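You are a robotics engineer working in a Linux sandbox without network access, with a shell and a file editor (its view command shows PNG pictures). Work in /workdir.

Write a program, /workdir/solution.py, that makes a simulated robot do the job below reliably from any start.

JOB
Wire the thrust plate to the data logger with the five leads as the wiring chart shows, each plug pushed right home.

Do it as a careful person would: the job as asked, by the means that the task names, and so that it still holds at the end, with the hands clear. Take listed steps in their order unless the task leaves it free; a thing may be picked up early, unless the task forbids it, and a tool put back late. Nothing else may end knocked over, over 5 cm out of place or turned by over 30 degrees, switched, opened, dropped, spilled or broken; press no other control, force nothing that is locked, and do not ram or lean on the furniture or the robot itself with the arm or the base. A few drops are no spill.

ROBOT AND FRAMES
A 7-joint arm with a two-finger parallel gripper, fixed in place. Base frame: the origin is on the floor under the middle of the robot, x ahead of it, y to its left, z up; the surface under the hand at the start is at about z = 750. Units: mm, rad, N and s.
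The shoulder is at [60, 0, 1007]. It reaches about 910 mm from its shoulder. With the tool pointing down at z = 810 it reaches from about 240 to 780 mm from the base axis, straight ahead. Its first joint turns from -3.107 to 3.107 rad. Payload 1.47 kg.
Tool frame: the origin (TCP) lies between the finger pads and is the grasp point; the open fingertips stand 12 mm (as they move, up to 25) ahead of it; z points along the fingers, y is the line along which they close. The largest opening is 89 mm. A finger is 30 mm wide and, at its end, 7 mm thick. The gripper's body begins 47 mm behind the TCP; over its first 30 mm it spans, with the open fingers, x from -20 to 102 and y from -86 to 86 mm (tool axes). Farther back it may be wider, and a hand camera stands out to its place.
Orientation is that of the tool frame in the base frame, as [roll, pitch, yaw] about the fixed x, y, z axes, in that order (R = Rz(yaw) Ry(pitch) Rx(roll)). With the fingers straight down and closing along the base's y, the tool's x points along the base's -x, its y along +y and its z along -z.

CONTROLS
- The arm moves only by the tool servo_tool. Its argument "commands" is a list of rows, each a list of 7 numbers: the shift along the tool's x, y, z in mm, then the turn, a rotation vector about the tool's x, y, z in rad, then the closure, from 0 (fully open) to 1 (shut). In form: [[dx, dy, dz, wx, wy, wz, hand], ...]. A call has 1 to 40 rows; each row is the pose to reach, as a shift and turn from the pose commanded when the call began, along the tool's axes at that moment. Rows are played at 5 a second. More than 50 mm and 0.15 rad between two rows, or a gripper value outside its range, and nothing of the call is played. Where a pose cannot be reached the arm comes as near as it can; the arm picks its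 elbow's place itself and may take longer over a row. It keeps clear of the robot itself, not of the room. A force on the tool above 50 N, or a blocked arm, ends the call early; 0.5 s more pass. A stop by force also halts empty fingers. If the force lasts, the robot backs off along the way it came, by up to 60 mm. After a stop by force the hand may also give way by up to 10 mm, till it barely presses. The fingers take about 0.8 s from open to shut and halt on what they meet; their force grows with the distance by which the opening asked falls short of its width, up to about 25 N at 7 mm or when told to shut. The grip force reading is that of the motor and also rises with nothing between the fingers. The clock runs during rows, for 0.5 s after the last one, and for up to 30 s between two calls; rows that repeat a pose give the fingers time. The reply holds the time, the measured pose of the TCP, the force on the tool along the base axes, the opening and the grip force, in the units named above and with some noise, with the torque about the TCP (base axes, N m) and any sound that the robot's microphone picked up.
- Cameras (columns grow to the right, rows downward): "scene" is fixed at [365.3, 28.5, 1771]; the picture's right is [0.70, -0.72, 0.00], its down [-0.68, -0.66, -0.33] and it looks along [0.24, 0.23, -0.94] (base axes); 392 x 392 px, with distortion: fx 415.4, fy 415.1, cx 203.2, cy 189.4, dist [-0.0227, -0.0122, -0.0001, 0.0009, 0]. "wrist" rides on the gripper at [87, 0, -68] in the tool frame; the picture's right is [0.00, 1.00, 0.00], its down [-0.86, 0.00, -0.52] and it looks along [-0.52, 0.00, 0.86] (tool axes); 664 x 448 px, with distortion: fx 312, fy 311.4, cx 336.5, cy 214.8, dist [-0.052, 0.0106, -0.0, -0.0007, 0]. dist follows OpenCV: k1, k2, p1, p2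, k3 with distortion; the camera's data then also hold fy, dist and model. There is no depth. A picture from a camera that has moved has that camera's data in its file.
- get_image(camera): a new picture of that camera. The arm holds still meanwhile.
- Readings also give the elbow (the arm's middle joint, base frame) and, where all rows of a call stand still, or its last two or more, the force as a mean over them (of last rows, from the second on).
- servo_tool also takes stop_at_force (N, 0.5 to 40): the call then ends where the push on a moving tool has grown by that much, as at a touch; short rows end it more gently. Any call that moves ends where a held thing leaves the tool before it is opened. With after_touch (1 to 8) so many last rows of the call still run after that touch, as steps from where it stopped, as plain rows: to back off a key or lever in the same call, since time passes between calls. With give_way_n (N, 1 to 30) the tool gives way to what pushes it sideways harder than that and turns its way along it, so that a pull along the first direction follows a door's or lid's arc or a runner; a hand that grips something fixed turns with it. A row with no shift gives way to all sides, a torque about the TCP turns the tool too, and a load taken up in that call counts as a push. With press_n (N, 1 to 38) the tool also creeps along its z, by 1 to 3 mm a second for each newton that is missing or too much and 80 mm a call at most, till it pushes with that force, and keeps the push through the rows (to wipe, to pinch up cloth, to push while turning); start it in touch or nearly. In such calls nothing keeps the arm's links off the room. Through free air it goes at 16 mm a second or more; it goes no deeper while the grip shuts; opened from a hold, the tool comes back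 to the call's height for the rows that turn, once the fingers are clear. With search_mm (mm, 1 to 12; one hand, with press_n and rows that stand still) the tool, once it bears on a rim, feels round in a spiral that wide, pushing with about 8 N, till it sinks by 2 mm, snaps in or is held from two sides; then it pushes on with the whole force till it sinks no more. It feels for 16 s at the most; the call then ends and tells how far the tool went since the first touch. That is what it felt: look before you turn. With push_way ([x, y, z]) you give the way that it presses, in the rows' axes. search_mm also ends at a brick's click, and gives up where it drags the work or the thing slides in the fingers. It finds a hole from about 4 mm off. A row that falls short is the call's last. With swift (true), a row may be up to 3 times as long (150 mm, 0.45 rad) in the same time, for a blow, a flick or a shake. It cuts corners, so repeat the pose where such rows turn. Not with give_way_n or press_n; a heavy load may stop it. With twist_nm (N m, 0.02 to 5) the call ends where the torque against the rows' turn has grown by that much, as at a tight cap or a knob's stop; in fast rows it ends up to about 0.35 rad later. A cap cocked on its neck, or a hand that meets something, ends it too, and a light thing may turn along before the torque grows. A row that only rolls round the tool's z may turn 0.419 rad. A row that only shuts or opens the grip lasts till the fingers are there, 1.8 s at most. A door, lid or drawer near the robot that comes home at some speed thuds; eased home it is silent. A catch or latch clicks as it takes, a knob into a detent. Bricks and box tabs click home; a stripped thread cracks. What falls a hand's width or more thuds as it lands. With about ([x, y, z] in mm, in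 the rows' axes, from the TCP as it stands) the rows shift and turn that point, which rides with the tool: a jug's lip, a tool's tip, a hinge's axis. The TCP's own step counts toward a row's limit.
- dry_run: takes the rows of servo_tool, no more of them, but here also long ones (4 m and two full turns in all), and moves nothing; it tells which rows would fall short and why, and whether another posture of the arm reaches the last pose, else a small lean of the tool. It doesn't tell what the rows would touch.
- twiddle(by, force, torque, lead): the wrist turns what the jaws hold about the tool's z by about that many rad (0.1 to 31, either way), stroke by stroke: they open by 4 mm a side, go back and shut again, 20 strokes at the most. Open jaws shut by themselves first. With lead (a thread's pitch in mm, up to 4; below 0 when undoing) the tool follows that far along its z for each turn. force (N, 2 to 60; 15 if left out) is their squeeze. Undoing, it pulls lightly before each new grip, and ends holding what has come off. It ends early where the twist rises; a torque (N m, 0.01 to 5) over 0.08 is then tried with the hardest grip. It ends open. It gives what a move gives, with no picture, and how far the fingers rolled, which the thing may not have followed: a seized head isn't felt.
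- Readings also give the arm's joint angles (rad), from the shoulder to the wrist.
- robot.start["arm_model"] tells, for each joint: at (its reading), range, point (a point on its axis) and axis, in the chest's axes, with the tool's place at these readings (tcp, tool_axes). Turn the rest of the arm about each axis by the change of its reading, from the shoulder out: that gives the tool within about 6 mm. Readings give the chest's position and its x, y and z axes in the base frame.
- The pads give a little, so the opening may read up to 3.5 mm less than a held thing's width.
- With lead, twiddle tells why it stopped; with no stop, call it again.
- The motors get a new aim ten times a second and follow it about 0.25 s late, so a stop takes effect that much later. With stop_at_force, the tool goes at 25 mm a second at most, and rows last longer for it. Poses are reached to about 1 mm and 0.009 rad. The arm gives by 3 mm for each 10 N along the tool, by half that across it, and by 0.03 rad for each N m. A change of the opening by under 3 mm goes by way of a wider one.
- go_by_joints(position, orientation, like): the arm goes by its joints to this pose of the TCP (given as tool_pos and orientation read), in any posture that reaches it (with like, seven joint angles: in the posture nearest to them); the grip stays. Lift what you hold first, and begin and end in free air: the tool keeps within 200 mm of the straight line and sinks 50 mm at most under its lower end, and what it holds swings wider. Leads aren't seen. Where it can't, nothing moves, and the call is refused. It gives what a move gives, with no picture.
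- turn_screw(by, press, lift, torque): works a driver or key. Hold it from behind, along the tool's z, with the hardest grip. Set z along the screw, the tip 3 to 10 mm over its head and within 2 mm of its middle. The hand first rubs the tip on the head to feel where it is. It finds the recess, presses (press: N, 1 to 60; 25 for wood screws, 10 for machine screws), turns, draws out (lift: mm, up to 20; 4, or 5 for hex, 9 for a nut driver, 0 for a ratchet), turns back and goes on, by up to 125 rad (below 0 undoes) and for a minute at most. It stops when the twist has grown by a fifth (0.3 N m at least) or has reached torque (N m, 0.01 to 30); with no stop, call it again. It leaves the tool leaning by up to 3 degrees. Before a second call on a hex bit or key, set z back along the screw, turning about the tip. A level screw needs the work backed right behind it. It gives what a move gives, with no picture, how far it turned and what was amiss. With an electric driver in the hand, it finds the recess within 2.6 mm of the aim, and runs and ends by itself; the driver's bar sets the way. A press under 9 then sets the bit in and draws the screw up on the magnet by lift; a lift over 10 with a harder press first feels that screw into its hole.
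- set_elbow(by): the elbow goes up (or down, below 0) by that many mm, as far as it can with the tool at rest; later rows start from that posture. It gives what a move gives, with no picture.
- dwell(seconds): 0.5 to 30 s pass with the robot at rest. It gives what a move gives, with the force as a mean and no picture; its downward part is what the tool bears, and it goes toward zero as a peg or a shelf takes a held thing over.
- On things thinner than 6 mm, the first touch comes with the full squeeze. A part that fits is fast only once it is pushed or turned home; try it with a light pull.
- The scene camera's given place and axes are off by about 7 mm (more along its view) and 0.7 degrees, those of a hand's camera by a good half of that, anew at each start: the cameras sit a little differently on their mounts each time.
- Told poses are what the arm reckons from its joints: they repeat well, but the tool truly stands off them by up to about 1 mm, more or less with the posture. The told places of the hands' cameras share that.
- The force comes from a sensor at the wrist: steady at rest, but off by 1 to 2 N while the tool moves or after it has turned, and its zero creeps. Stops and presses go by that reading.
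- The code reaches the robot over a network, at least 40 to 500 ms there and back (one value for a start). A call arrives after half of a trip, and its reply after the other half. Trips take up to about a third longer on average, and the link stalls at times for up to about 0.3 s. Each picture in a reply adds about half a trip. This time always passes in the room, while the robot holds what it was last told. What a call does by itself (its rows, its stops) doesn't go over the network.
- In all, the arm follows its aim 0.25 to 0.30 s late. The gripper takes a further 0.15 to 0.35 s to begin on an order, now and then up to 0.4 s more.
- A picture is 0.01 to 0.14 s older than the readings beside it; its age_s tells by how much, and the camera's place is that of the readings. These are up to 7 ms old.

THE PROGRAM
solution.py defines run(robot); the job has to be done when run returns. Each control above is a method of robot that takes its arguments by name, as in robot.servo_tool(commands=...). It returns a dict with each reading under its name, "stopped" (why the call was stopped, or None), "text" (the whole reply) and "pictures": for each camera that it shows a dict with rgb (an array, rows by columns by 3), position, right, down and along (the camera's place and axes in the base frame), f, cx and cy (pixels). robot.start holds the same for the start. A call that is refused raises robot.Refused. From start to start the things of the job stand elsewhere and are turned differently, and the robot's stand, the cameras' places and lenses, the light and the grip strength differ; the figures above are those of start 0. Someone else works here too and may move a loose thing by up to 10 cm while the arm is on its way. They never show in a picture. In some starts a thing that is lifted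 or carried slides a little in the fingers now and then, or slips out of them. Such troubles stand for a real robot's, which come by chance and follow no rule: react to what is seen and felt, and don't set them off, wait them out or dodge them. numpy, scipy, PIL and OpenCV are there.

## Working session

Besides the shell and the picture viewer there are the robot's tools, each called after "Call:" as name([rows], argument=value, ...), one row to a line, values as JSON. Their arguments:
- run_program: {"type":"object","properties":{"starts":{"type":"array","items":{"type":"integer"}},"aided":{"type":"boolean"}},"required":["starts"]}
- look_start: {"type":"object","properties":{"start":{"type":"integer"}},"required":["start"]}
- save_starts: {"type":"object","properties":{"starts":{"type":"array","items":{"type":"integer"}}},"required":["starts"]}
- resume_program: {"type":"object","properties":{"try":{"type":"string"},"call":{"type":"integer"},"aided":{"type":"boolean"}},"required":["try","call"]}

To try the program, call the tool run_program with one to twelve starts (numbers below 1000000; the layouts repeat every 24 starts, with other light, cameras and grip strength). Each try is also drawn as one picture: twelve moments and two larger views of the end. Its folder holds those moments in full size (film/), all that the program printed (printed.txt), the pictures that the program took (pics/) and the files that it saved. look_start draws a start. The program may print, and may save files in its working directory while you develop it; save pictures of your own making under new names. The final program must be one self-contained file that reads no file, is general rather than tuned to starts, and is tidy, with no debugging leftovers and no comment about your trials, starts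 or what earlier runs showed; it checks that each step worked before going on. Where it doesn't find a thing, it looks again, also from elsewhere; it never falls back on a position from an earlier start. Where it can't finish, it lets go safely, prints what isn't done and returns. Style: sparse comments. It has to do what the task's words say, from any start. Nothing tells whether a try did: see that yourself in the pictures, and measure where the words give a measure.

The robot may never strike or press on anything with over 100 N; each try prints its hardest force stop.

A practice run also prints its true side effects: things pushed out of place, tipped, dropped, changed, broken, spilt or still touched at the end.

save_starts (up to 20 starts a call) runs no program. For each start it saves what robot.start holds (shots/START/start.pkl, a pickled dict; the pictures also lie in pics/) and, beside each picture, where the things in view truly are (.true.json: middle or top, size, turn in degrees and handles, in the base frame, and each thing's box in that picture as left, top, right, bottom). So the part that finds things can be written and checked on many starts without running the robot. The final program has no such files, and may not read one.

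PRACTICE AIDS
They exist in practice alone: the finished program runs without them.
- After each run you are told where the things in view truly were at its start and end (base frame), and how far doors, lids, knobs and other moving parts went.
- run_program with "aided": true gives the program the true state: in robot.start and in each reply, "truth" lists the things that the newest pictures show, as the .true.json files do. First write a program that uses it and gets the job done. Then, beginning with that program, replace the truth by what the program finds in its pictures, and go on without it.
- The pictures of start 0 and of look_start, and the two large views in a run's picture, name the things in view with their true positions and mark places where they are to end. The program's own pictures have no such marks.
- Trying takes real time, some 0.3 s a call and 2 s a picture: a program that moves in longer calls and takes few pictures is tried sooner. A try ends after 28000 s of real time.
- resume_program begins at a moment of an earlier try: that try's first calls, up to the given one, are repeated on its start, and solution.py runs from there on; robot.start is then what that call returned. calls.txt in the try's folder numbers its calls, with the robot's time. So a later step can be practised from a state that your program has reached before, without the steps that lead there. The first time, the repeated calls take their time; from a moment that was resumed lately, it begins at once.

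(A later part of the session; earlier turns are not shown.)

```bash
cd /workdir && cat src/d_plugs.py src/e_arm.py src/f_plan.py
```

```text
# Plugs and cables

def chroma(rgb):
    rgb = np.asarray(rgb, np.float32)
    return (rgb - rgb.mean(-1, keepdims=True)) / (rgb.sum(-1, keepdims=True) + .25)


@lru_cache
def plug_pattern(step, front):
    """A plug's body and neck from above, from 33 mm behind the body's middle to front."""
    u, v = grid((front + 33) / 2, 15, step)
    u = u + (front - 33) / 2
    body = np.maximum(np.abs(u) - PLUG_LENGTH / 2, np.abs(v) - PLUG_WIDTH / 2)
    tail = np.maximum(u, np.abs(v) - np.interp(u, [-26, -25, -14], [2., 2.8, 4.2]))
    return soft_inside(np.minimum(body, tail), 2.5)


class Plug:
    """The middle of a plug's body and the way its tip points."""

    def __init__(self, colour, at, yaw, score=1.):
        self.colour, self.at, self.yaw, self.score = colour, np.array(at, float), wrap(yaw), score
        self.along, self.across = heading(yaw), heading(yaw + np.pi / 2)

    def distance(self, points):
        """How far points are from the plug and from the space under it."""
        local = (np.asarray(points) - self.at) @ np.array([self.along, self.across, UP]).T
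        local[..., 2] = np.maximum(local[..., 2], 0)
        return np.minimum(box_distance(local, (PLUG_LENGTH / 2, PLUG_WIDTH / 2, PLUG_HEIGHT / 2)),
                          box_distance(local, (26, 5, 4.5)))


class TableView(View):
    """A view of the table in front of the units, with a map of each lead's colour."""

    def __init__(self, picture, mount, bench):
        super().__init__(picture, mount)
        height, width = self.grey.shape
        corners = np.dstack(np.meshgrid(np.arange(.5, width, 2), np.arange(.5, height, 2)))
        ground = self.at_height(corners, TABLE)
        depth, side = bench.depth(ground), np.abs(bench.side(ground))
        free = (bench.distance(ground) > 0) & (depth > -90) & (depth < 350)
        self.free, top = (cv2.resize(mask.astype(np.uint8), (width, height)) > 0
                          for mask in (free, free & (depth > 10) & (depth < 220) & (side < 340)))
        top &= self.grey > 60
        light = self.rgb / np.median(self.rgb[top if top.any() else self.grey > 0], 0).astype(np.float32)
        tint, level = chroma(light), light.mean(2)
        strength, lit = np.linalg.norm(tint, axis=2), np.clip(light.max(2) * 6 - 1.5, 0, 1)
        self.maps = {}
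        for colour, rgb in TINTS.items():
            ideal = chroma(rgb)
            share = tint @ ideal / np.linalg.norm(ideal)
            off = np.sqrt(np.maximum(strength ** 2 - share ** 2, 0))
            self.maps[colour] = np.clip((share - off) / np.linalg.norm(ideal) * (1 + 1.2 * level) - .2, 0, 1) * lit
        self.scale = self.K[0, 0] / (self.at[2] - TABLE)
        self.plain = (self.free & (strength < .045) & (level > .4)).astype(np.float32)
        size = (int(45 * self.scale) | 1,) * 2
        total, weight = (cv2.blur(cv2.blur(image, size), size) + .01 for image in (level * self.plain, self.plain))
        self.maps['white'] = np.clip((light.min(2) * weight / total - 1.02) / .28, 0, 1)

    def share(self, plug):
        return float(self.sample(self.maps[plug.colour], patch(plug.at, plug.along, plug.across, 11, 6, 1.)).mean())

    def others(self, colour, points):
        """Whether leads of other colours show at a 2-D array of points."""
        return np.any([self.sample(image, points) > (.75 if name == 'white' else .5)
                       for name, image in self.maps.items() if name != colour], 0) & self.on_table(points)

    def on_table(self, points):
        return self.sample(self.free.astype(np.uint8), points) > 0

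    def fit(self, colour, image, at, yaws, reach, step, front=21):
        back = (33 - front) / 2
        fits = [self.match(image, plug_pattern(step, front), at - back * heading(yaw), heading(yaw),
                           heading(yaw + np.pi / 2), reach, step) for yaw in yaws]
        scores = [score for score, _ in fits]
        k = int(np.argmax(scores))
        yaw = np.interp(vertex(scores, k), range(len(yaws)), yaws)
        return Plug(colour, fits[k][1] + back * heading(yaws[k]), yaw, scores[k])

    def trace(self, plug, length):
        """Points 5 mm apart along the plug's cable, and how well the cable shows at each."""
        at, yaw = plug.at - 25 * plug.along, plug.yaw + np.pi
        points, values = [], []
        for _ in range(int(length / 5)):
            at[2] = max(at[2] - .7, TABLE + 2)
            turns = np.linspace(-.6, .6, 25)
            rays = at + np.array([heading(yaw + t) for t in turns])[:, None] * np.arange(2, 13.)[:, None]
            seen = self.sample(self.maps[plug.colour], rays).mean(1)
            k = np.argmax(ndimage.gaussian_filter1d(seen, 1.5) - .25 * turns ** 2)
            yaw += turns[k]
            at = at + 5 * heading(yaw)
            points.append(at.copy())
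            values.append(seen[k])
        return np.array(points), np.array(values)

    def plugs(self, colour):
        """What looks like a plug of this colour lying on the table, the likeliest first."""
        image = self.maps[colour] * self.free
        blobs = cv2.GaussianBlur(image, (0, 0), 5 * self.scale) - cv2.GaussianBlur(image, (0, 0), 16 * self.scale)
        found = []
        for pixel in peaks(blobs, int(20 * self.scale) | 1, .22)[:12]:
            at = self.at_height(pixel, PLUG_LEVEL + 2)
            if self.sample(self.plain, patch(at, heading(0), heading(np.pi / 2), 32, 32, 2.)).mean() < .2:
                continue
            rough = self.fit(colour, image, at, np.arange(24) * np.pi / 12, 9, 1.5)
            if rough.score > .55:
                ways = [self.fit(colour, image, rough.at, yaw + np.linspace(-.24, .24, 9), 3, .75)
                        for yaw in (rough.yaw, rough.yaw + np.pi)]
                plug = max(ways, key=lambda way: way.score + .25 * self.trace(way, 25)[1].mean())
                if plug.score > (.75 if colour == 'white' else .66) and self.share(plug) > .4:
                    plug.at[2] = PLUG_LEVEL
                    found.append(plug)
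        found.sort(key=lambda plug: -plug.score)
        return [plug for k, plug in enumerate(found)
                if all(np.linalg.norm(plug.at - other.at) > 16 for other in found[:k])]

    def gap(self, home):
        """How far short of home a plug sits in its socket; None if none shows there."""
        plug = self.fit(home.colour, self.maps[home.colour], home.at - 5 * home.along + 2 * UP,
                        home.yaw + np.linspace(-.12, .12, 5), 10.5, .75, 6)
        shift = plug.at - home.at
        if plug.score > .65 and abs(shift @ home.across) < 4 and -4 < -shift @ home.along < 13:
            return float(-shift @ home.along)
        return None


# Arm

class Pose:
    """Where the hand is. At yaw 0 its camera is ahead; pitch swings the fingers ahead, roll to the left."""

    def __init__(self, at, yaw, pitch=0., roll=0.):
        self.at, self.angles = np.array(at, float), np.array([yaw, pitch, roll], float)
        self.axes = Rotation.from_euler('ZXY', [yaw, roll, -pitch]).as_matrix() @ FINGERS_DOWN

    def moved(self, shift):
        return Pose(self.at + shift, *self.angles)

    def at_level(self, z):
        return Pose([*self.at[:2], z], *self.angles)

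    def carrying(self, offset, place):
        """The same orientation, with the tool's point offset at place."""
        return Pose(place - self.axes @ offset, *self.angles)


class Arm:
    def __init__(self, robot):
        self.robot, self.opening = robot, WIDEST
        joints = robot.start['joint angles']
        self.read(robot.start, joints[0] + joints[2] - joints[6])
        self.shoulder = (np.array(robot.start['chest position'], float)
                         + np.array(robot.start['arm_model']['point'][1]) @ np.array(robot.start['chest axes']))

    def read(self, reply, yaw_near):
        axes = Rotation.from_euler('xyz', reply['orientation']).as_matrix()
        yaw, roll, pitch = Rotation.from_matrix(axes @ FINGERS_DOWN).as_euler('ZXY')
        self.pose = Pose(reply['tool_pos'], yaw_near + wrap(yaw - yaw_near), -pitch, roll)
        self.width = reply['gripper_width']
        self.reply = reply

    def row(self, pose):
        return [*((pose.at - self.pose.at) @ self.pose.axes),
                *Rotation.from_matrix(self.pose.axes.T @ pose.axes).as_rotvec(), 1 - self.opening / WIDEST]

    def path(self, poses, step):
        steps, last = [], self.pose
        for pose in poses:
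            shift, swing = pose.at - last.at, pose.angles - last.angles
            count = int(max(np.linalg.norm(shift) / step, np.linalg.norm(swing) / .11)) + 1
            steps += [Pose(last.at + shift * k / count, *(last.angles + swing * k / count)) for k in range(1, count + 1)]
            last = pose
        return steps

    def play(self, steps, **options):
        rows = [[float(v) for v in self.row(pose)] for pose in steps]
        self.read(self.robot.servo_tool(commands=rows, **options), steps[len(steps) // 2].angles[0])
        return self.reply

    def move(self, *poses, step=40., opening=None, **options):
        """Go through the poses in straight lines; tells whether the last one was reached."""
        self.opening = self.opening if opening is None else opening
        steps = self.path(poses, step)
        while steps:
            count = 1
            while count < min(len(steps), 38) and np.linalg.norm(steps[count].angles - self.pose.angles) < 2.4:
                count += 1
            part, steps = steps[:count], steps[count:]
            if self.play(part + part[-1:], **options)['stopped'] or not self.near(part[-1], 8., .08):
                return False
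        return self.near(poses[-1], 3., .04)

    def near(self, pose, distance, angle):
        return (np.linalg.norm(pose.at - self.pose.at) < distance
                and np.linalg.norm(pose.angles - self.pose.angles) < angle)

    def bearing(self, at):
        return np.arctan2(at[1] - self.shoulder[1], at[0] - self.shoulder[0])

    def within_turn(self, at, yaw):
        """The same heading, counted the way round that the wrist can turn."""
        return self.bearing(at) + wrap(yaw - self.bearing(at))

    def stretch(self, pose):
        """By how much the wrist would lie beyond the arm's reach."""
        wrist = pose.at - 247 * pose.axes[:, 2] - self.shoulder
        along = wrist @ pose.axes[:, 2]
        return float(np.hypot(along, np.sqrt(max(wrist @ wrist - along ** 2, 0)) - 76)) - 645

    def jump(self, pose):
        """Reach a pose in free air in a posture that leaves the wrist room to turn."""
        bearing = self.bearing(pose.at)
        try:
            self.read(self.robot.go_by_joints(
                position=pose.at.tolist(), orientation=Rotation.from_matrix(pose.axes).as_euler('xyz').tolist(),
                like=[float(v) for v in (bearing, 0, 0, 1.6, 0, 1.5, bearing - pose.angles[0])]), pose.angles[0])
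        except self.robot.Refused:
            pass
        return self.near(pose, 3., .04) or self.move(pose)

    def grip(self, opening):
        self.opening = opening
        self.play([self.pose] * 2)
        if opening > self.width + 3:
            self.play([self.pose] * 3)

    def push(self, way, force, **options):
        return self.play([self.pose] * 2, press_n=force, push_way=(way @ self.pose.axes).tolist(), **options)

    def picture(self):
        return self.robot.get_image(camera='wrist')['pictures']['wrist']


# Grasps

@lru_cache
def hand_points(opening):
    """Points on the fingers, their links and the camera, in the tool's axes."""
    points = [(x, y, z) for x in (30, 66, 102) for y in (-45, 0, 45) for z in (-47, -62, -77)]
    for back in range(0, 100, 4):
        thick = np.interp(back, [0, 8, 42, 48, 60, 72, 100], [7, 14, 14, 21, 37, 45, 55])
        points += [(x * (15 if back < 42 else 20), way * (opening / 2 + y), FINGERTIP - back)
                   for x in (-1, -.5, 0, .5, 1) for way in (-1, 1) for y in (0, thick)]
    return np.array(points)


def clearance(pose, opening, things):
    points = pose.at + hand_points(opening) @ pose.axes.T
    near = [thing for thing in things if isinstance(thing, Bench) or np.linalg.norm(thing.at - pose.at) < 110]
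    return min([float(thing.distance(points).min()) for thing in near], default=50.)


class Grasp:
    """A pose that takes a plug; nose is the front of the plug's body in the tool's axes once it is held."""

    def __init__(self, pose, opening, centre, along, cost=0.):
        self.pose, self.opening, self.cost = pose, opening, cost
        self.nose = (centre + along * PLUG_LENGTH / 2 - pose.at) @ pose.axes * [1, 0, 1]

    def placing(self, plug):
        """The pose that brings the held plug to where the given one is."""
        return Pose(plug.at, plug.yaw, self.pose.angles[1]).carrying(self.nose, plug.at + plug.along * PLUG_LENGTH / 2)


def straddle(plug, yaw, pitch, roll, height):
    """The pose with the fingers beside the plug's body, the middle of their ends at that height."""
    ahead = min(12, 8 + 12 * np.sin(pitch)) - 15 * np.cos(pitch)
    return Pose(plug.at, yaw, pitch, roll).carrying([0, 0, FINGERTIP], np.r_[(plug.at + ahead * plug.along)[:2], height])


def lowest_height(view, plug, pose, opening):
    """How low the fingers' ends may go over the table and the cables, and how much cable lies under them."""
    x, y = np.meshgrid(np.linspace(-16, 16, 17), np.outer([-1, 1], np.linspace(PLUG_WIDTH / 2 + 1, opening / 2 + 8, 9)))
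    ends = x[..., None] * pose.axes[:, 0] + y[..., None] * pose.axes[:, 1]
    under = (pose.at + FINGERTIP * pose.axes[:, 2] + ends) * [1, 1, 0] + (TABLE + 3) * UP
    cable = view.others(plug.colour, under)
    return TABLE + float(np.max(np.where(cable, 4.3, 1.7) - ends[..., 2])), float(cable.mean())


def pad_area(pitch, bite):
    """How much of a plug's side the pad covers, when the middle of its end is bite below the plug's top."""
    along = np.linspace(-15, 15, 31) * np.cos(pitch)
    on_body = np.abs(along + min(12, 8 + 12 * np.sin(pitch)) - 15 * np.cos(pitch)) < PLUG_LENGTH / 2
    return float((np.clip(bite - along * np.tan(pitch), 0, PLUG_HEIGHT) * on_body).sum() * np.cos(pitch))


def plan_grasp(arm, view, bench, plug, home, neighbours):
    """The best grasp of a lying plug that also reaches its socket, or None."""
    yaw, best = arm.within_turn(plug.at, plug.yaw), None
    away = np.sign(plug.across @ bench.inward) or 1.
    for pitch, lean, opening in product((.04, .17, .3, .45, .6), (0, .1, .18, .25, .31, .37, -.15), (27, 23)):
        roll = lean * away
        cost = 9 * lean ** 2 + 2 * abs(lean) + 1.5 * abs(pitch - .17) + .6 * (opening < 25)
        if best and cost > best.cost:
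            continue
        height, cable = lowest_height(view, plug, straddle(plug, yaw, pitch, roll, TABLE), opening)
        pose = straddle(plug, yaw, pitch, roll, height)
        rise = (PLUG_HEIGHT * np.cos(roll) + PLUG_WIDTH * abs(np.sin(roll))) / 2
        grasp = Grasp(pose, opening, np.r_[plug.at[:2], TABLE + rise], plug.along)
        area = pad_area(pitch, TABLE + rise + PLUG_HEIGHT / 2 - height)
        stretch = max(arm.stretch(pose), arm.stretch(grasp.placing(home)))
        fixed = min(clearance(pose, opening, [bench]), clearance(grasp.placing(home), 27, [bench]) + 2)
        loose = clearance(pose, opening, neighbours)
        if area > 90 and stretch < -3 and fixed > .5 and loose > -1.5:
            grasp.cost = (cost + 250 / area + 3 * cable + 4 * np.exp(-fixed / 3) + 2 * np.exp(-loose / 3)
                          + 2 * np.exp(stretch / 10))
            best = grasp if not best or grasp.cost < best.cost else best
    return best


def covered(view, plug, homes):
    """Whether another cable lies across the plug, or hangs from a socket over the place of the fingers."""
    if .07 < view.others(plug.colour, patch(plug.at + 7 * UP, plug.along, plug.across, 12, 6, 1.)).mean() < .6:
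        return True
    around = patch(plug.at - 5 * plug.along + 12 * UP, plug.along, plug.across, 15, 19, 1.)
    for home in homes:
        raised = np.linalg.norm(around - home.at, axis=-1) < 75
        if home.colour != plug.colour and (raised & (view.sample(view.maps[home.colour], around) > .75)).sum() > 25:
            return True
    return False


def plan_pinch(arm, view, bench, plug, neighbours):
    """The pose that takes the plug's cable at the nearest free stretch, or None."""
    points, seen = view.trace(plug, 260)
    for k in range(2, len(points) - 3):
        if seen[max(k - 6, 0):k + 1].max() < .3:
            break
        along = points[k - 2] - points[k + 2]
        yaw = np.arctan2(along[1], along[0])
        pose = Pose(np.r_[points[k, :2], TABLE + FINGERTIP], arm.within_turn(points[k], yaw))
        under = patch(points[k], heading(yaw), heading(yaw + np.pi / 2), 17, 12, 1.)
        if (seen[k - 2:k + 3].min() > .4 and view.others(plug.colour, under).mean() < .02 and arm.stretch(pose) < -8
                and clearance(pose, 18, [bench, plug, *neighbours]) > 2):
            return pose
    return None
```

```bash
cd /workdir && cat src/g_job.py; cat dev/build.sh dev/wrap.py dev/sum.py dev/lg.py dev/lib.py dev/show.sh
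```

```text
# The job

class Job:
    CARRY = TABLE + 58

    def __init__(self, robot):
        self.arm = Arm(robot)
        self.bench = self.mount = None
        self.homes = {}
        self.tried, self.clicked, self.setbacks = set(), set(), Counter()
        self.gaps, self.loose = {}, []

    def survey(self):
        """Find the units, read the chart and fit the camera's mount."""
        arm = self.arm
        for x, y in ((420, 230), (340, 230), (420, 20), (420, 420), (500, 230), (380, -200)):
            arm.jump(Pose([x, y, TABLE + 370], np.pi))
            pictures = [arm.picture()]
            units = find_units(View(pictures[0]))
            if len(units) == 2:
                break
        else:
            return 'the thrust plate and the data logger were not found'
        bench = Bench(units)
        for depth, side, pitch in ((40, 0, .7), (90, 0, .75), (20, -90, .7), (20, 90, .7), (0, 0, .5)):
            arm.move(Pose(bench.point(depth, side, TABLE + 360), bench.yaw + np.pi, -pitch))
            wiring = read_chart(View(arm.picture()))
            if wiring:
                break
        else:
            return 'the wiring chart could not be read'
        for further in (0, 25, 50):
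            for depth, side, *angles in ((100, 130, np.pi, -.3), (100, -130, np.pi, -.3), (130, -40, np.pi / 2, .3, -.4)):
                arm.move(Pose(bench.point(depth + further, side, TABLE + 170), bench.yaw + angles[0], *angles[1:]))
                pictures.append(arm.picture())
            self.mount, fitted, sound = calibrate(pictures, units)
            if sound:
                break
        self.bench = Bench(fitted)
        for colour, side in product(wiring, fitted):
            unit = fitted[side]
            self.homes[colour, side] = Plug(colour, unit.socket(wiring[colour][side]) - unit.inward * PLUG_LENGTH / 2,
                                            unit.yaw)
        self.wiring = wiring
        return None

    def look(self):
        return TableView(self.arm.picture(), self.mount, self.bench)

    def rise(self):
        """Draw the empty hand up clear of the work."""
        pose = self.arm.pose
        if pose.at[2] < TABLE + 110:
            self.arm.move(pose.at_level(TABLE + 125), step=25.)

    def overlook(self, depth, side, height):
        pose = Pose([0, 0, 0], self.bench.yaw, .35).carrying(CAMERA, self.bench.point(depth, side, TABLE + height))
        self.rise()
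        if not self.arm.move(pose, opening=27) or abs(self.arm.reply['joint angles'][2]) > 1.3:
            self.arm.jump(pose)
        return self.look()

    def in_a_socket(self, view, plug):
        seen = view.at_height(view.project(plug.at + 2 * UP), SOCKET_LEVEL + 2)
        return any(colour == plug.colour and np.linalg.norm(seen - self.homes[colour, side].at) < 15 + gap
                   for (colour, side), gap in self.gaps.items())

    def take_stock(self):
        """Look until every plug is seen in its socket or on the table."""
        self.gaps, sighted = {}, []
        for place in ((115, 15, 440), (100, 170, 330), (100, -140, 330), (190, 0, 400), (70, 0, 300)):
            view = self.overlook(*place)
            for key in self.tried - set(self.gaps):
                gap = view.gap(self.homes[key])
                if gap is not None:
                    self.gaps[key] = gap
            self.loose, missing = [], 0
            for colour in self.wiring:
                wanted = sum((colour, side) not in self.gaps for side in (1, -1))
                sighted += [(plug, view) for plug in view.plugs(colour)] if wanted else []
                plugs = []
                for plug, where in sorted(sighted, key=lambda item: -item[0].score):
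                    if (plug.colour == colour and not self.in_a_socket(where, plug)
                            and all(np.linalg.norm(plug.at - other.at) > 22 for other, _ in plugs)):
                        plugs.append((plug, where))
                self.loose += plugs[:wanted]
                missing += wanted - sum(plug.score > .8 for plug, _ in plugs[:wanted])
            if not missing:
                break
        for key in self.clicked - set(self.gaps):
            ends = [plug for plug, _ in self.loose if plug.colour == key[0] and plug.score > .8]
            if len(ends) < sum((key[0], side) not in self.gaps for side in (1, -1)):
                self.gaps[key] = 0.
                self.loose = [item for item in self.loose if item[0].colour != key[0] or item[0] in ends]
        self.clicked &= set(self.gaps)

    def undone(self):
        return [key for key in self.homes if self.gaps.get(key, np.inf) > (4.5 if key in self.clicked else 2.5)]

    def partner(self, plug):
        return next((item for item in self.loose if item[0].colour == plug.colour and item[0] is not plug), None)

    def socket_for(self, plug):
        free = [side for side in (1, -1) if (plug.colour, side) not in self.gaps]
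        partner = self.partner(plug)
        lies = self.bench.side(plug.at) - (self.bench.side(partner[0].at) if partner else 0)
        return plug.colour, free[0] if len(free) == 1 or lies > 0 else free[-1]

    def neighbours(self, plug):
        return [other for other, _ in self.loose if other is not plug] + [self.homes[key] for key in self.gaps]

    def plan(self, view, plug, key, neighbours):
        if covered(view, plug, [self.homes[k] for k in self.gaps]) and self.setbacks[key] % 3 < 2:
            return None
        return plan_grasp(self.arm, view, self.bench, plug, self.homes[key], neighbours)

    def shading(self, plug, home):
        """How much a plug in this socket would hang over the plugs that still lie about."""
        return sum(np.exp(-((other.at - home.at) @ home.across / 50) ** 2)
                   * np.interp(self.bench.depth(other.at), [70, 190], [8, 0])
                   for other, _ in self.loose if other is not plug)

    def next_step(self):
        """Do the most fitting thing next; tells whether there was any."""
        for key in self.undone():
            if key in self.gaps and self.setbacks[key] < PATIENCE:
                self.setbacks[key] += 1
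                self.push_again(key)
                return True
        options = []
        for plug, view in self.loose:
            key = self.socket_for(plug)
            if self.setbacks[key] >= PATIENCE:
                continue
            grasp = self.plan(view, plug, key, self.neighbours(plug))
            cost = (self.shading(plug, self.homes[key]) + self.bench.depth(plug.at) / 25 + 3 * self.setbacks[key]
                    + (min(grasp.cost, 6) / 2 if grasp else 40) - 2 * ((key[0], -key[1]) in self.gaps))
            options.append((cost, plug, view, key))
        if not options:
            return False
        _, plug, view, key = min(options, key=lambda option: option[0])
        say('  CHOOSE', key, plug.at, np.degrees(plug.yaw).round(), 'of', [(o[3], round(o[0], 1)) for o in sorted(options, key=lambda o: o[0])[:4]])
        if not self.connect(plug, view, key):
            self.setbacks[key] += 1
        return True

    def look_at(self, at, yaw):
        """A view from straight above a place on the table."""
        eye = np.r_[at[:2], TABLE + 220] - self.bench.inward * np.clip(30 - self.bench.depth(at), 0, 30)
        yaw = self.arm.within_turn(at, yaw)
        poses = [Pose(at, yaw, pitch).carrying(CAMERA, eye - back * heading(yaw) + pitch * 20 * UP)
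                 for back in (0, 30) for pitch in (.2, .4, .6)]
        self.arm.move(next((pose for pose in poses if self.arm.stretch(pose) < -8), poses[-1]), opening=27)
        return self.look()

    def connect(self, sighted, overview, key):
        """Take a lying plug to its socket, or else move it to where it can be taken."""
        view = self.look_at(sighted.at, sighted.yaw)
        plugs = [plug for plug in view.plugs(key[0]) if np.linalg.norm(plug.at - sighted.at) < 20]
        if not plugs:
            return False
        plug, neighbours = plugs[0], self.neighbours(sighted)
        grasp = self.plan(view, plug, key, neighbours)
        say('  PLUG', plug.at, np.degrees(plug.yaw).round(1), round(plug.score, 2), grasp and (np.degrees(grasp.pose.angles), grasp.opening, grasp.nose, round(grasp.cost, 1)))
        if not grasp or self.setbacks[key] % 3 == 2 and self.drag(sighted, overview):
            return not grasp and self.drag(sighted, overview) and False
        if not self.take(grasp):
            return False
        self.lift(grasp)
        partner = self.partner(sighted)
        if partner and not plan_grasp(self.arm, partner[1], self.bench, partner[0], self.homes[key[0], -key[1]], []):
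            self.tow(grasp, plug, partner[0])
        if self.holding() and self.insert(grasp, key):
            return True
        self.put_down(grasp, plug)
        return False

    def holding(self):
        return PLUG_HEIGHT - 2 < self.arm.width < PLUG_WIDTH + 2

    def take(self, grasp):
        arm, pose = self.arm, grasp.pose
        if not arm.move(pose.at_level(TABLE + 120), opening=grasp.opening):
            return False
        arm.move(pose, step=5., stop_at_force=5)
        if not arm.near(pose, 3.5, .06):
            return False
        arm.grip(0)
        if not self.holding():
            arm.grip(grasp.opening)
            return False
        grasp.nose = (pose.at + pose.axes @ grasp.nose - arm.pose.at) @ arm.pose.axes * [1, 0, 1]
        return True

    def lift(self, grasp):
        pose = self.arm.pose
        level = self.CARRY - (pose.axes @ grasp.nose)[2]
        out = self.bench.inward * np.clip(60 - self.bench.depth(pose.at), 0, 45) * (self.bench.distance(pose.at) < 60)
        self.arm.move(pose.moved(12 * UP), pose.moved(-out).at_level(level), step=20.)
        self.arm.picture()  # DEV

    def tow(self, grasp, plug, other):
        """Draw the lead's other plug away from the units by pulling on the held one."""
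        span = np.linalg.norm(plug.at - other.at) + 110
        depth = 205 - self.bench.depth(other.at)
        side = self.bench.side(other.at) + np.sign(self.bench.side(plug.at) - self.bench.side(other.at)) * np.sqrt(
            max(span ** 2 - depth ** 2, 0))
        place = self.bench.point(205, side, self.CARRY)
        yaw = np.arctan2(place[1] - other.at[1], place[0] - other.at[0])
        pose = grasp.placing(Plug(plug.colour, place, yaw))
        self.arm.move(pose.moved(-130 * heading(yaw)), step=25.)
        self.arm.move(pose, step=5., stop_at_force=6)

    def insert(self, grasp, key):
        arm, home = self.arm, self.homes[key]
        seated = grasp.placing(home)
        ready = seated.moved(-home.along * (TIP_LENGTH + 8))
        above = ready.moved((self.CARRY - SOCKET_LEVEL) * UP - 22 * home.along)
        arm.move(above, step=25.)
        arm.picture()  # DEV
        for rise in (0, -4, 4):
            if not self.holding() or not arm.move(ready.moved(rise * UP), step=15.):
                break
            self.tried.add(key)
            if self.push_home(key, seated, search_mm=5) or (seated.at - arm.pose.at) @ home.along < 4 and self.holding():
                arm.grip(27)
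                self.retreat()
                return True
        arm.move(above, step=15.)
        return False

    def push_home(self, key, seated, **options):
        """Push the held plug along its socket; tells whether it clicked."""
        reply = self.arm.push(self.homes[key].along, 18, **options)
        say('  PUSH', key, 'off', self.arm.pose.at - seated.at, reply.get('heard'))
        if 'snap' in str(reply.get('heard')):
            self.clicked.add(key)
        return key in self.clicked

    def retreat(self):
        pose = self.arm.pose
        self.arm.move(pose.moved(-30 * pose.axes[:, 2]), pose.moved(-30 * pose.axes[:, 2]).at_level(TABLE + 125), step=20.)

    def push_again(self, key):
        """Take hold of a plug that sits short of home and push it."""
        home = self.homes[key]
        plug = Plug(home.colour, home.at - home.along * (self.gaps[key] + 2), home.yaw)
        poses = [straddle(plug, home.yaw, pitch, 0, plug.at[2] - 3) for pitch in (.17, .3, .45, .6)]
        pose = next((pose for pose in poses if self.arm.stretch(pose) < -12), poses[-1])
        grasp = Grasp(pose, 27, plug.at + 2 * home.along, home.along)
        self.clicked.discard(key)
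        self.rise()
        if self.take(grasp):
            self.push_home(key, grasp.placing(home), search_mm=3)
            self.arm.grip(27)
        else:
            self.tried.discard(key)
        self.retreat()

    def put_down(self, grasp, plug):
        """Lay a held plug back where it was, clear of the units, and open."""
        if self.holding():
            out = self.bench.inward * np.clip(65 - self.bench.depth(plug.at), 0, 65)
            pose = grasp.placing(Plug(plug.colour, plug.at - out + UP, plug.yaw))
            self.arm.move(pose.moved((self.CARRY - PLUG_LEVEL) * UP), step=25.)
            self.arm.move(pose, step=5., stop_at_force=4)
        self.arm.grip(27)

    def drag(self, plug, overview):
        """Pull a plug that can't be taken to another place by its cable."""
        arm = self.arm
        pose = plan_pinch(arm, overview, self.bench, plug, self.neighbours(plug))
        say('  PINCH', pose and (pose.at, np.degrees(pose.angles)))
        if not pose:
            return False
        along, across = pose.axes[:, 0], pose.axes[:, 1]
        view = self.look_at(pose.at, pose.angles[0])
        stripe = soft_inside(np.abs(grid(10, 7, .5)[1]) - 2, 2.)
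        score, at = view.match(view.maps[plug.colour], stripe, pose.at * [1, 1, 0] + (TABLE + 3) * UP, along, across, 7, .5)
        if score < .5:
            return False
        pose = pose.moved(across * ((at - pose.at) @ across))
        arm.move(pose.at_level(TABLE + 120), opening=18)
        arm.move(pose.moved(5 * UP), step=5., stop_at_force=5)
        if not arm.near(pose.moved(5 * UP), 3, .06):
            return False
        arm.move(pose.moved(-3 * UP), step=1., stop_at_force=2.5)
        arm.move(arm.pose.moved(.6 * UP))
        arm.grip(0)
        caught = 1 < arm.width < 6.5
        if caught:
            way = -along - self.bench.inward * np.interp(self.bench.depth(pose.at), [60, 170], [1, -.3])
            goal = arm.pose.moved(60 * way / np.linalg.norm(way))
            arm.move(arm.pose.moved(8 * UP), goal.moved(8 * UP), goal.moved(4 * UP), step=5., stop_at_force=6)
        arm.grip(18)
        return caught

    def finish(self):
        """Let go and move the hand clear."""
        if self.arm.opening < 10:
            self.arm.move(self.arm.pose.at_level(min(self.arm.pose.at[2], TABLE + 30)), step=5., stop_at_force=4)
            self.arm.grip(27)
        self.rise()


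def run(robot):
    job = Job(robot)
    trouble = job.survey()
    if trouble:
        print('Nothing is wired:', trouble)
        return
    job.take_stock()
    while job.undone() and job.next_step():
        job.take_stock()
        say('  STOCK', {k: round(g, 1) for k, g in job.gaps.items()}, [(p.colour, round(p.score, 2)) for p, _ in job.loose])
    job.finish()
    for colour, side in job.undone():
        print(f'Not done: the {colour} plug is not home in socket {SOCKET_NAMES[side][job.wiring[colour][side]]}.')
#!/bin/sh
# build.sh dev | final
cd /workdir
if [ "$1" = final ]; then cat src/*.py | grep -v "^ *say(" | grep -v "  # DEV$" > solution.py; else cat src/*.py dev/wrap.py > solution.py; fi
cd /tmp && python3 -c "import sys; sys.dont_write_bytecode=True; sys.path.insert(0,'/workdir'); import solution" && wc -l /workdir/solution.py; date


# ---- development wrapper
import pickle, time, traceback
np.set_printoptions(precision=1, suppress=True, linewidth=200)
LOG = open('log.txt', 'w')
def say(*a):
    print(*a, file=LOG, flush=True)
KNOWN = {'stopped', 'text', 'time', 'tool_pos', 'orientation', 'contact_force', 'torque', 'gripper_width', 'gripper_force', 'joint angles', 'elbow', "joints allow a turn about the tool's z of", 'chest position', 'chest axes', 'truth', 'pictures', 'mean force', 'taken'}
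class Spy:
    def __init__(s, robot):
        s._r = robot; s.start = robot.start; s.Refused = robot.Refused; s.log = []; s.n = 0; s.last = robot.start; s.truth = robot.start.get('truth')
    def __getattr__(s, name):
        f = getattr(s._r, name)
        def call(**kw):
            import sys
            who = '>'.join([fr.name for fr in traceback.extract_stack()[:-1] if fr.filename == traceback.extract_stack()[-1].filename and fr.name not in ('play', 'call', 'run', '_run', '<listcomp>', 'next_step', 'look', 'picture')][-2:])
            s.n += 1
            try:
                r = f(**kw)
            except s.Refused as e:
                say(s.n, who, name, 'REFUSED', e); raise
            if name == 'get_image':
                r['pose'] = {k: v for k, v in s.last.items() if k != 'pictures'}; r['tag'] = '%d %s' % (s.n, who.split('>')[-1]); s.log.append(r); s.truth = r.get('truth')
                say(s.n, who, 'PIC', len(s.log) - 1)
            elif name == 'dry_run':
                say(s.n, who, 'DRY', r['text'])
            else:
                s.last = r
                y, ro, p = Rotation.from_matrix(Rotation.from_euler('xyz', r['orientation']).as_matrix() @ FINGERS_DOWN).as_euler('ZXY', degrees=True)
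                say(s.n, who, 't', r['time'], np.array(r['tool_pos']), np.array([y, -p, ro]), 'F', np.array(r['contact_force']), 'w', r['gripper_width'], 'q', np.round(r['joint angles'], 1), r['stopped'] or '', {k: v for k, v in r.items() if k not in KNOWN} or '')
            return r
        return call
_run = run
def run(robot):
    spy = Spy(robot)
    try:
        _run(spy)
    except Exception:
        say(traceback.format_exc()); print(traceback.format_exc()[-600:])
    finally:
        say('CPU', time.process_time())
        pickle.dump(spy.log, open('log.pkl', 'wb'))
import sys,re,glob,pickle,numpy as np
from scipy.spatial.transform import Rotation
np.set_printoptions(precision=1,suppress=True,linewidth=200)
# compact story of each run: one token per attempt
for d in sorted(sum([glob.glob(f'/workdir/runs/{a}*') for a in sys.argv[1:]],[])):
    out=[];t=0
    for line in open(d+'/log.txt'):
        m=re.search(r' t ([\d.]+) ',line)
        if m: t=float(m[1])
        n=line.split()[0] if line[0].isdigit() else None
        if n: call=n
        if 'CHOOSE' in line:
            m=re.search(r"\('(\w+)', (-?1)\)",line); out.append('%s%s@%s'%(m[1][0],'+' if m[2]=='1' else '-',call))
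        elif 'PLUG' in line and line.rstrip().endswith('None'): out[-1]+=' nograsp'
        elif 'PUSH' in line:
            o=np.array(re.search(r'off \[(.*?)\]',line)[1].split(),float)
            out[-1]+=('' if 'snap' in line and np.abs(o).max()<3.6 else ' push%s%s'%(o,'snap' if 'snap' in line else 'NO'))
        elif 'PINCH' in line: out[-1]+=' PINCH'+('0' if 'None' in line else '')
        elif 'NOTE' in line: out[-1]+=' '+line.split('NOTE')[1].strip()
        elif n:
            w=line.split()[1]
            for key,tag in (('tow>',' TOW'),('put_down>',' PUTDOWN'),('push_again>',' AGAIN'),('overlook>jump',' jump'),('roll_over>',' ROLL')):
                if w.startswith(key) and out and not out[-1].endswith(tag): out[-1]+=tag
            if 'stopped in row' in line and 'push' not in w: out.append('[%s %s STOP %s]'%(n,w,re.search(r'stopped in row \d+: (.{0,28})',line)[1]))
            if w.endswith('take>grip') :
                ww=float(re.search(r' w ([\d.]+)',line)[1])
                if not 16<ww<19 and ww<22: out[-1]+=' w%.1f'%ww
            if 'heard' in line and "'snap'" not in line: out[-1]+=' '+re.search(r"'heard': '(.*?)'",line)[1]
            if 'REFUSED' in line: out.append('[REFUSED %s]'%n)
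        if 'Traceback' in line: out.append('CRASH')
    print(d.split('/')[-1],'%ds'%t,' | '.join(out))
import pickle,sys,cv2,numpy as np
# lg.py run out cols scale crop idx...
log=pickle.load(open(f'/workdir/runs/{sys.argv[1]}/log.pkl','rb'))
if len(sys.argv)==2:
    print([(i,l.get('tag','')) for i,l in enumerate(log)]); sys.exit()
out,cols,sc=sys.argv[2],int(sys.argv[3]),float(sys.argv[4])
crop=[int(v) for v in sys.argv[5].split(',')] if sys.argv[5]!='-' else None
ims=[]
for i in sys.argv[6:]:
    l=log[int(i)]; im=np.ascontiguousarray(l['pictures']['wrist']['rgb'][...,::-1])
    if crop: im=im[crop[1]:crop[3],crop[0]:crop[2]]
    im=cv2.resize(im,None,fx=sc,fy=sc,interpolation=cv2.INTER_CUBIC if sc>1 else cv2.INTER_AREA)
    cv2.putText(im,f"{i} {l.get('tag','')}",(3,14),0,.5,(0,255,255),1); ims.append(im)
while len(ims)%cols: ims.append(np.zeros_like(ims[0]))
cv2.imwrite('/workdir/view/'+out+'.png',np.vstack([np.hstack(ims[i:i+cols]) for i in range(0,len(ims),cols)]))
import pickle,glob,os,sys,numpy as np,cv2
G={}
exec(compile(''.join(open(f).read() for f in sorted(glob.glob('/workdir/src/*.py'))),'src','exec'),G)
globals().update({k:v for k,v in G.items() if not k.startswith('__')})
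np.set_printoptions(precision=1,suppress=True,linewidth=200)
def load(run): return pickle.load(open(f'/workdir/runs/{run}/log.pkl','rb'))
def runname(s): return ('004' if s<12 else '010')+f'_start{s}'
def pic(l): return l['pictures']['wrist']
def true_plugs(log):
    T={}
    for l in log:
        for t in l['truth']:
            if t['name'].endswith('plug'): T[t['name'].split()[0],round(t['centre'][1]/20)]=t
    out=[]
    for (c,_),t in T.items():
        if not any(c==o[0] and np.linalg.norm(o[1]-t['centre'])<5 for o in out): out.append((c,np.array(t['centre']),wrap(np.radians(t['yaw'])-np.pi/2)))
    return out
def calib(s):
    return pickle.load(open('/workdir/dev/calib.pkl','rb'))[s]
def mkunits(u): return {s:Unit(*v) for s,v in u.items()}
def setup(run):
    """log, mount, bench, homes of a job run"""
    log=load(run); f=f'/workdir/runs/{run}/cal.pkl'
    if not os.path.exists(f):
        P=[pic(l) for l in log if 'survey' in l['tag']]; P=[P[0]]+P[-3:]
        m,U,ok=calibrate(P,find_units(View(P[0]))); pickle.dump((m,{k:(u.origin,u.yaw,u.side) for k,u in U.items()}),open(f,'wb'))
    m,U=pickle.load(open(f,'rb')); U=mkunits(U); W={'red': {1: 4, -1: 2}, 'yellow': {1: 3, -1: 1}, 'blue': {1: 2, -1: 4}, 'green': {1: 1, -1: 3}, 'white': {1: 0, -1: 0}}
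    return log,m,Bench(U),{(c,s):Plug(c,U[s].socket(W[c][s])-U[s].inward*14.5,U[s].yaw) for c in W for s in U}
#!/bin/sh
# show.sh run from to
awk -v a=$2 -v b=$3 '/^[0-9]/{n=$1} n>=a && n<=b' /workdir/runs/$1/log.txt | sed -E 's/ q \[[^]]*\]//; s/np.float64//g; s/array//g; s/  +/ /g; s/; the commanded pose is now the measured one//; s/ of \[.*//' | grep -v "overlook>move\|look_at>move" | cut -c1-${4:-260}
```

```bash
cd /workdir && python3 dev/sum.py 011; dev/show.sh 011_start23 50 70 230; python3 dev/lg.py 011_start23 out 2 1 - 17 18 36 37
```

```text
011_start10 671s w+@12 | w-@27 | g+@42 | r-@57 push[ 3.9 -1.5  3.5]snap | r+@72 | g-@88 | b-@103 | b+@118 | y+@133 | y-@148 push[-3.9 -1.2 -0.5]NO AGAIN push[-3.2  0.4  0.7]NO AGAIN push[-2.1  0.   1.4]NO AGAIN push[-3.7 -1.  -1.4]NO AGAIN push[-3.7  0.5 -0.2]NO AGAIN push[-1.  -0.2  2.3]NO AGAIN push[-1.4  0.2  1.1]NO AGAIN push[-3.1  0.1  0.5]NO AGAIN
011_start16 613s w-@12 TOW | w+@29 | b+@44 | g+@59 | r+@74 | r-@89 | g-@104 | b-@119 | y-@134 | y+@149 push[-2.8  0.4  0.4]NO AGAIN push[-4.2 -0.3  0.7]NO AGAIN push[-4.1  1.   0.7]NO AGAIN push[-2.  -0.2  0.9]NO AGAIN push[-4.6  1.8 -0.3]NO AGAIN push[-4.2 -0.2 -1.3]NO AGAIN push[-4.6 -0.4 -0. ]NO AGAIN push[-3.9  0.4  0.4]NO AGAIN
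011_start23 1403s w+@12 TOW | g+@29 | b+@44 | r-@59 w5.6 | y-@68 | y+@83 jump push[-4.5  0.7 -0.3]NO AGAIN push[-4.6  0.8  1.5]NO AGAIN push[-5.5  3.4 -0.1]NO AGAIN push[-5.8 -0.2 -0. ]NO AGAIN push[-5.5 -0.6  0.3]NO AGAIN push[-4.7  0.   0.2]NO AGAIN push[-5.2  1.1  0.3]NO AGAIN push[-4.8 -0.5 -0.4]NO AGAIN | r-@163 TOW push[ 5.8 -9.2  1.2]NO | w-@180 push[-4.   0.5  0.4]NO AGAIN push[-2.2  0.3  1.5]NO AGAIN push[-3.8  0.1 -0.1]NO AGAIN push[-3.6  0.3 -0.9]NO AGAIN push[-2.4 -0.5  2. ]NO AGAIN push[-3.6 -0.1 -0. ]NO AGAIN push[-3.6  0.4  0.4]NO AGAIN push[-3.6  0.4 -0.2]NO AGAIN | r+@259 TOW push[-8.5 -1.7  3.1]NO PUTDOWN | [276 put_down>move STOP the force on the tool change] PUTDOWN | r+@280 TOW | r-@297 push[-0.  -0.1  4.7]NO AGAIN | g-@320 | b-@335 push[-2.8  0.9  1.1]NO AGAIN push[-3.7  0.3 -1. ]NO AGAIN push[-2.   0.3  2.3]NO AGAIN push[-3.9 -0.1 -0.1]NO AGAIN push[-3.5 -0.3  0.2]NO AGAIN push[-3.3 -1.1 -0.2]NO AGAIN push[-4.5 -0.3 -0.1]NO AGAIN push[-2.1  0.5  2.5]NO AGAIN
011_start9 1174s w+@12 | r-@27 push[ 3.8 -2.   4.3]snap | r+@42 push[-6.7 -0.7  3.6]NO PUTDOWN | [57 put_down>move STOP the force on the tool change] PUTDOWN | w-@61 | g-@76 PUTDOWN | g+@87 | r+@102 | g-@117 | y-@132 | y+@147 push[-3.8  0.4 -0.4]NO AGAIN push[-2.2  0.1  3. ]NO AGAIN push[-3.6  0.4 -1. ]NO AGAIN push[-2.9 -0.2  1.9]NO AGAIN push[-2.8 -0.3  1.9]NO AGAIN push[-2.1 -0.7  1.3]NO AGAIN push[-2.1 -0.1  1.6]NO AGAIN push[-2.3 -0.2  1.4]NO AGAIN push[-2.9  0.2  2.5]NO AGAIN push[-3.9 -0.   1.1]NO AGAIN push[-2.8 -0.6  2. ]NO AGAIN push[-2.6 -0.4  1.1]NO AGAIN push[-3.3 -0.1  0.7]NO AGAIN push[-3.4  0.1  0.9]NO AGAIN push[-2.5 -0.6  2.1]NO AGAIN push[-3.4 -0.   0.7]NO AGAIN | b-@290 | b+@305 push[-2.4 -0.6  1.4]NO AGAIN push[-3.9  0.9  0.2]NO AGAIN push[-3.4  0.4  0.6]NO AGAIN push[-2.8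 -0.4 -0.5]NO AGAIN push[-1.5  0.1  2.2]NO AGAIN push[-2.   0.6  1.5]NO AGAIN push[-3.8  0.1 -1.2]NO AGAIN push[-2.5 -0.2  1.6]NO AGAIN
50 lift>move t 131.3 [423.5 541.5 828.4] [92. 2.3 -0.2] F [-0.2 0.1 0. ] w 16.8 
51 connect>lift PIC 15
52 insert>move t 135.6 [518.1 398.4 828.9] [0.1 2.3 0.1] F [-0.1 0.2 -0.1] w 17.2 
53 connect>insert PIC 16
54 insert>move t 137.3 [538.5 398.8 804.1] [-0.3 2.3 0.1] F [ 0. -0.2 0. ] w 17.2 
55 push_home>push t 141.3 [559.9 399.3 805.8] [-0.1 0.2 -1.5] F [-1.5 -0.2 0.1] w 17.2 stopped in row 2: it sank and bears again, or is held from two sides {'the tool went since the first touch': [7.7, 0.4, 1.1], 'heard': 'snap', 
 PUSH ('blue', 1) off [-0.5 0.9 1.1] snap
56 insert>grip t 143.1 [559.9 399.3 805.8] [-0.1 0.2 -1.5] F [0.1 0.1 0.1] w 27.2 
57 retreat>move t 144.8 [560.8 400.1 874.8] [-0.1 0.2 -1.5] F [-0.1 -0.1 0. ] w 27.2 
59 take_stock>overlook PIC 17
 STOCK {('blue', 1): 2.3, ('white', 1): 2.0, ('green', 1): 1.5} [('red', 0.94), ('red', 0.91), ('yellow', 0.89), ('yellow', 0.88), ('blue', 0.87), ('green', 0.94), ('white', 0.95)]
 CHOOSE ('red', -1) [513.4 0.6 757.5] -60.0
61 connect>look_at PIC 18
 PLUG [512.5 1.5 757.5] -59.0 0.98 (([-59. , 2.3, 21.2]), 27, ([21. , 0. , 25.5]), (7.0))
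62 take>move t 160.1 [501. 3.6 869.4] [-58.9 2.3 21.4] F [ 0.4 0.2 -0.1] w 27.2 
63 take>move t 164.6 [501. 2.4 783.4] [-58.9 2.5 21. ] F [0. 0. 0.1] w 27.2 
64 take>grip t 166.3 [501.7 1.9 786.9] [-58.8 2.6 21.3] F [-4. -1.6 11.7] w 5.6 
65 take>grip t 168.8 [501.5 2.1 787.3] [-58.8 2.5 21.3] F [-0.1 -0.1 -0.2] w 26.8 
66 rise>move t 170.5 [500.9 3.3 870.9] [-59. 2.1 21.1] F [ 0. 0. -0.1] w 26.8 
68 take_stock>overlook PIC 19
 STOCK {('blue', 1): 2.4, ('white', 1): 0.9, ('green', 1): 1.7} [('red', 0.94), ('red', 0.91), ('yellow', 0.89), ('yellow', 0.88), ('blue', 0.87), ('green', 0.94), ('white', 0.94)]
 CHOOSE ('yellow', -1) [395.4 -6.3 757.5] -88.0
70 connect>look_at PIC 20
 PLUG [395.9 -5.1 757.5] -86.5 0.96 (([-86.5, 2.3, 0. ]), 27, ([21.1, 0. , 23. ]), (1.8))
```

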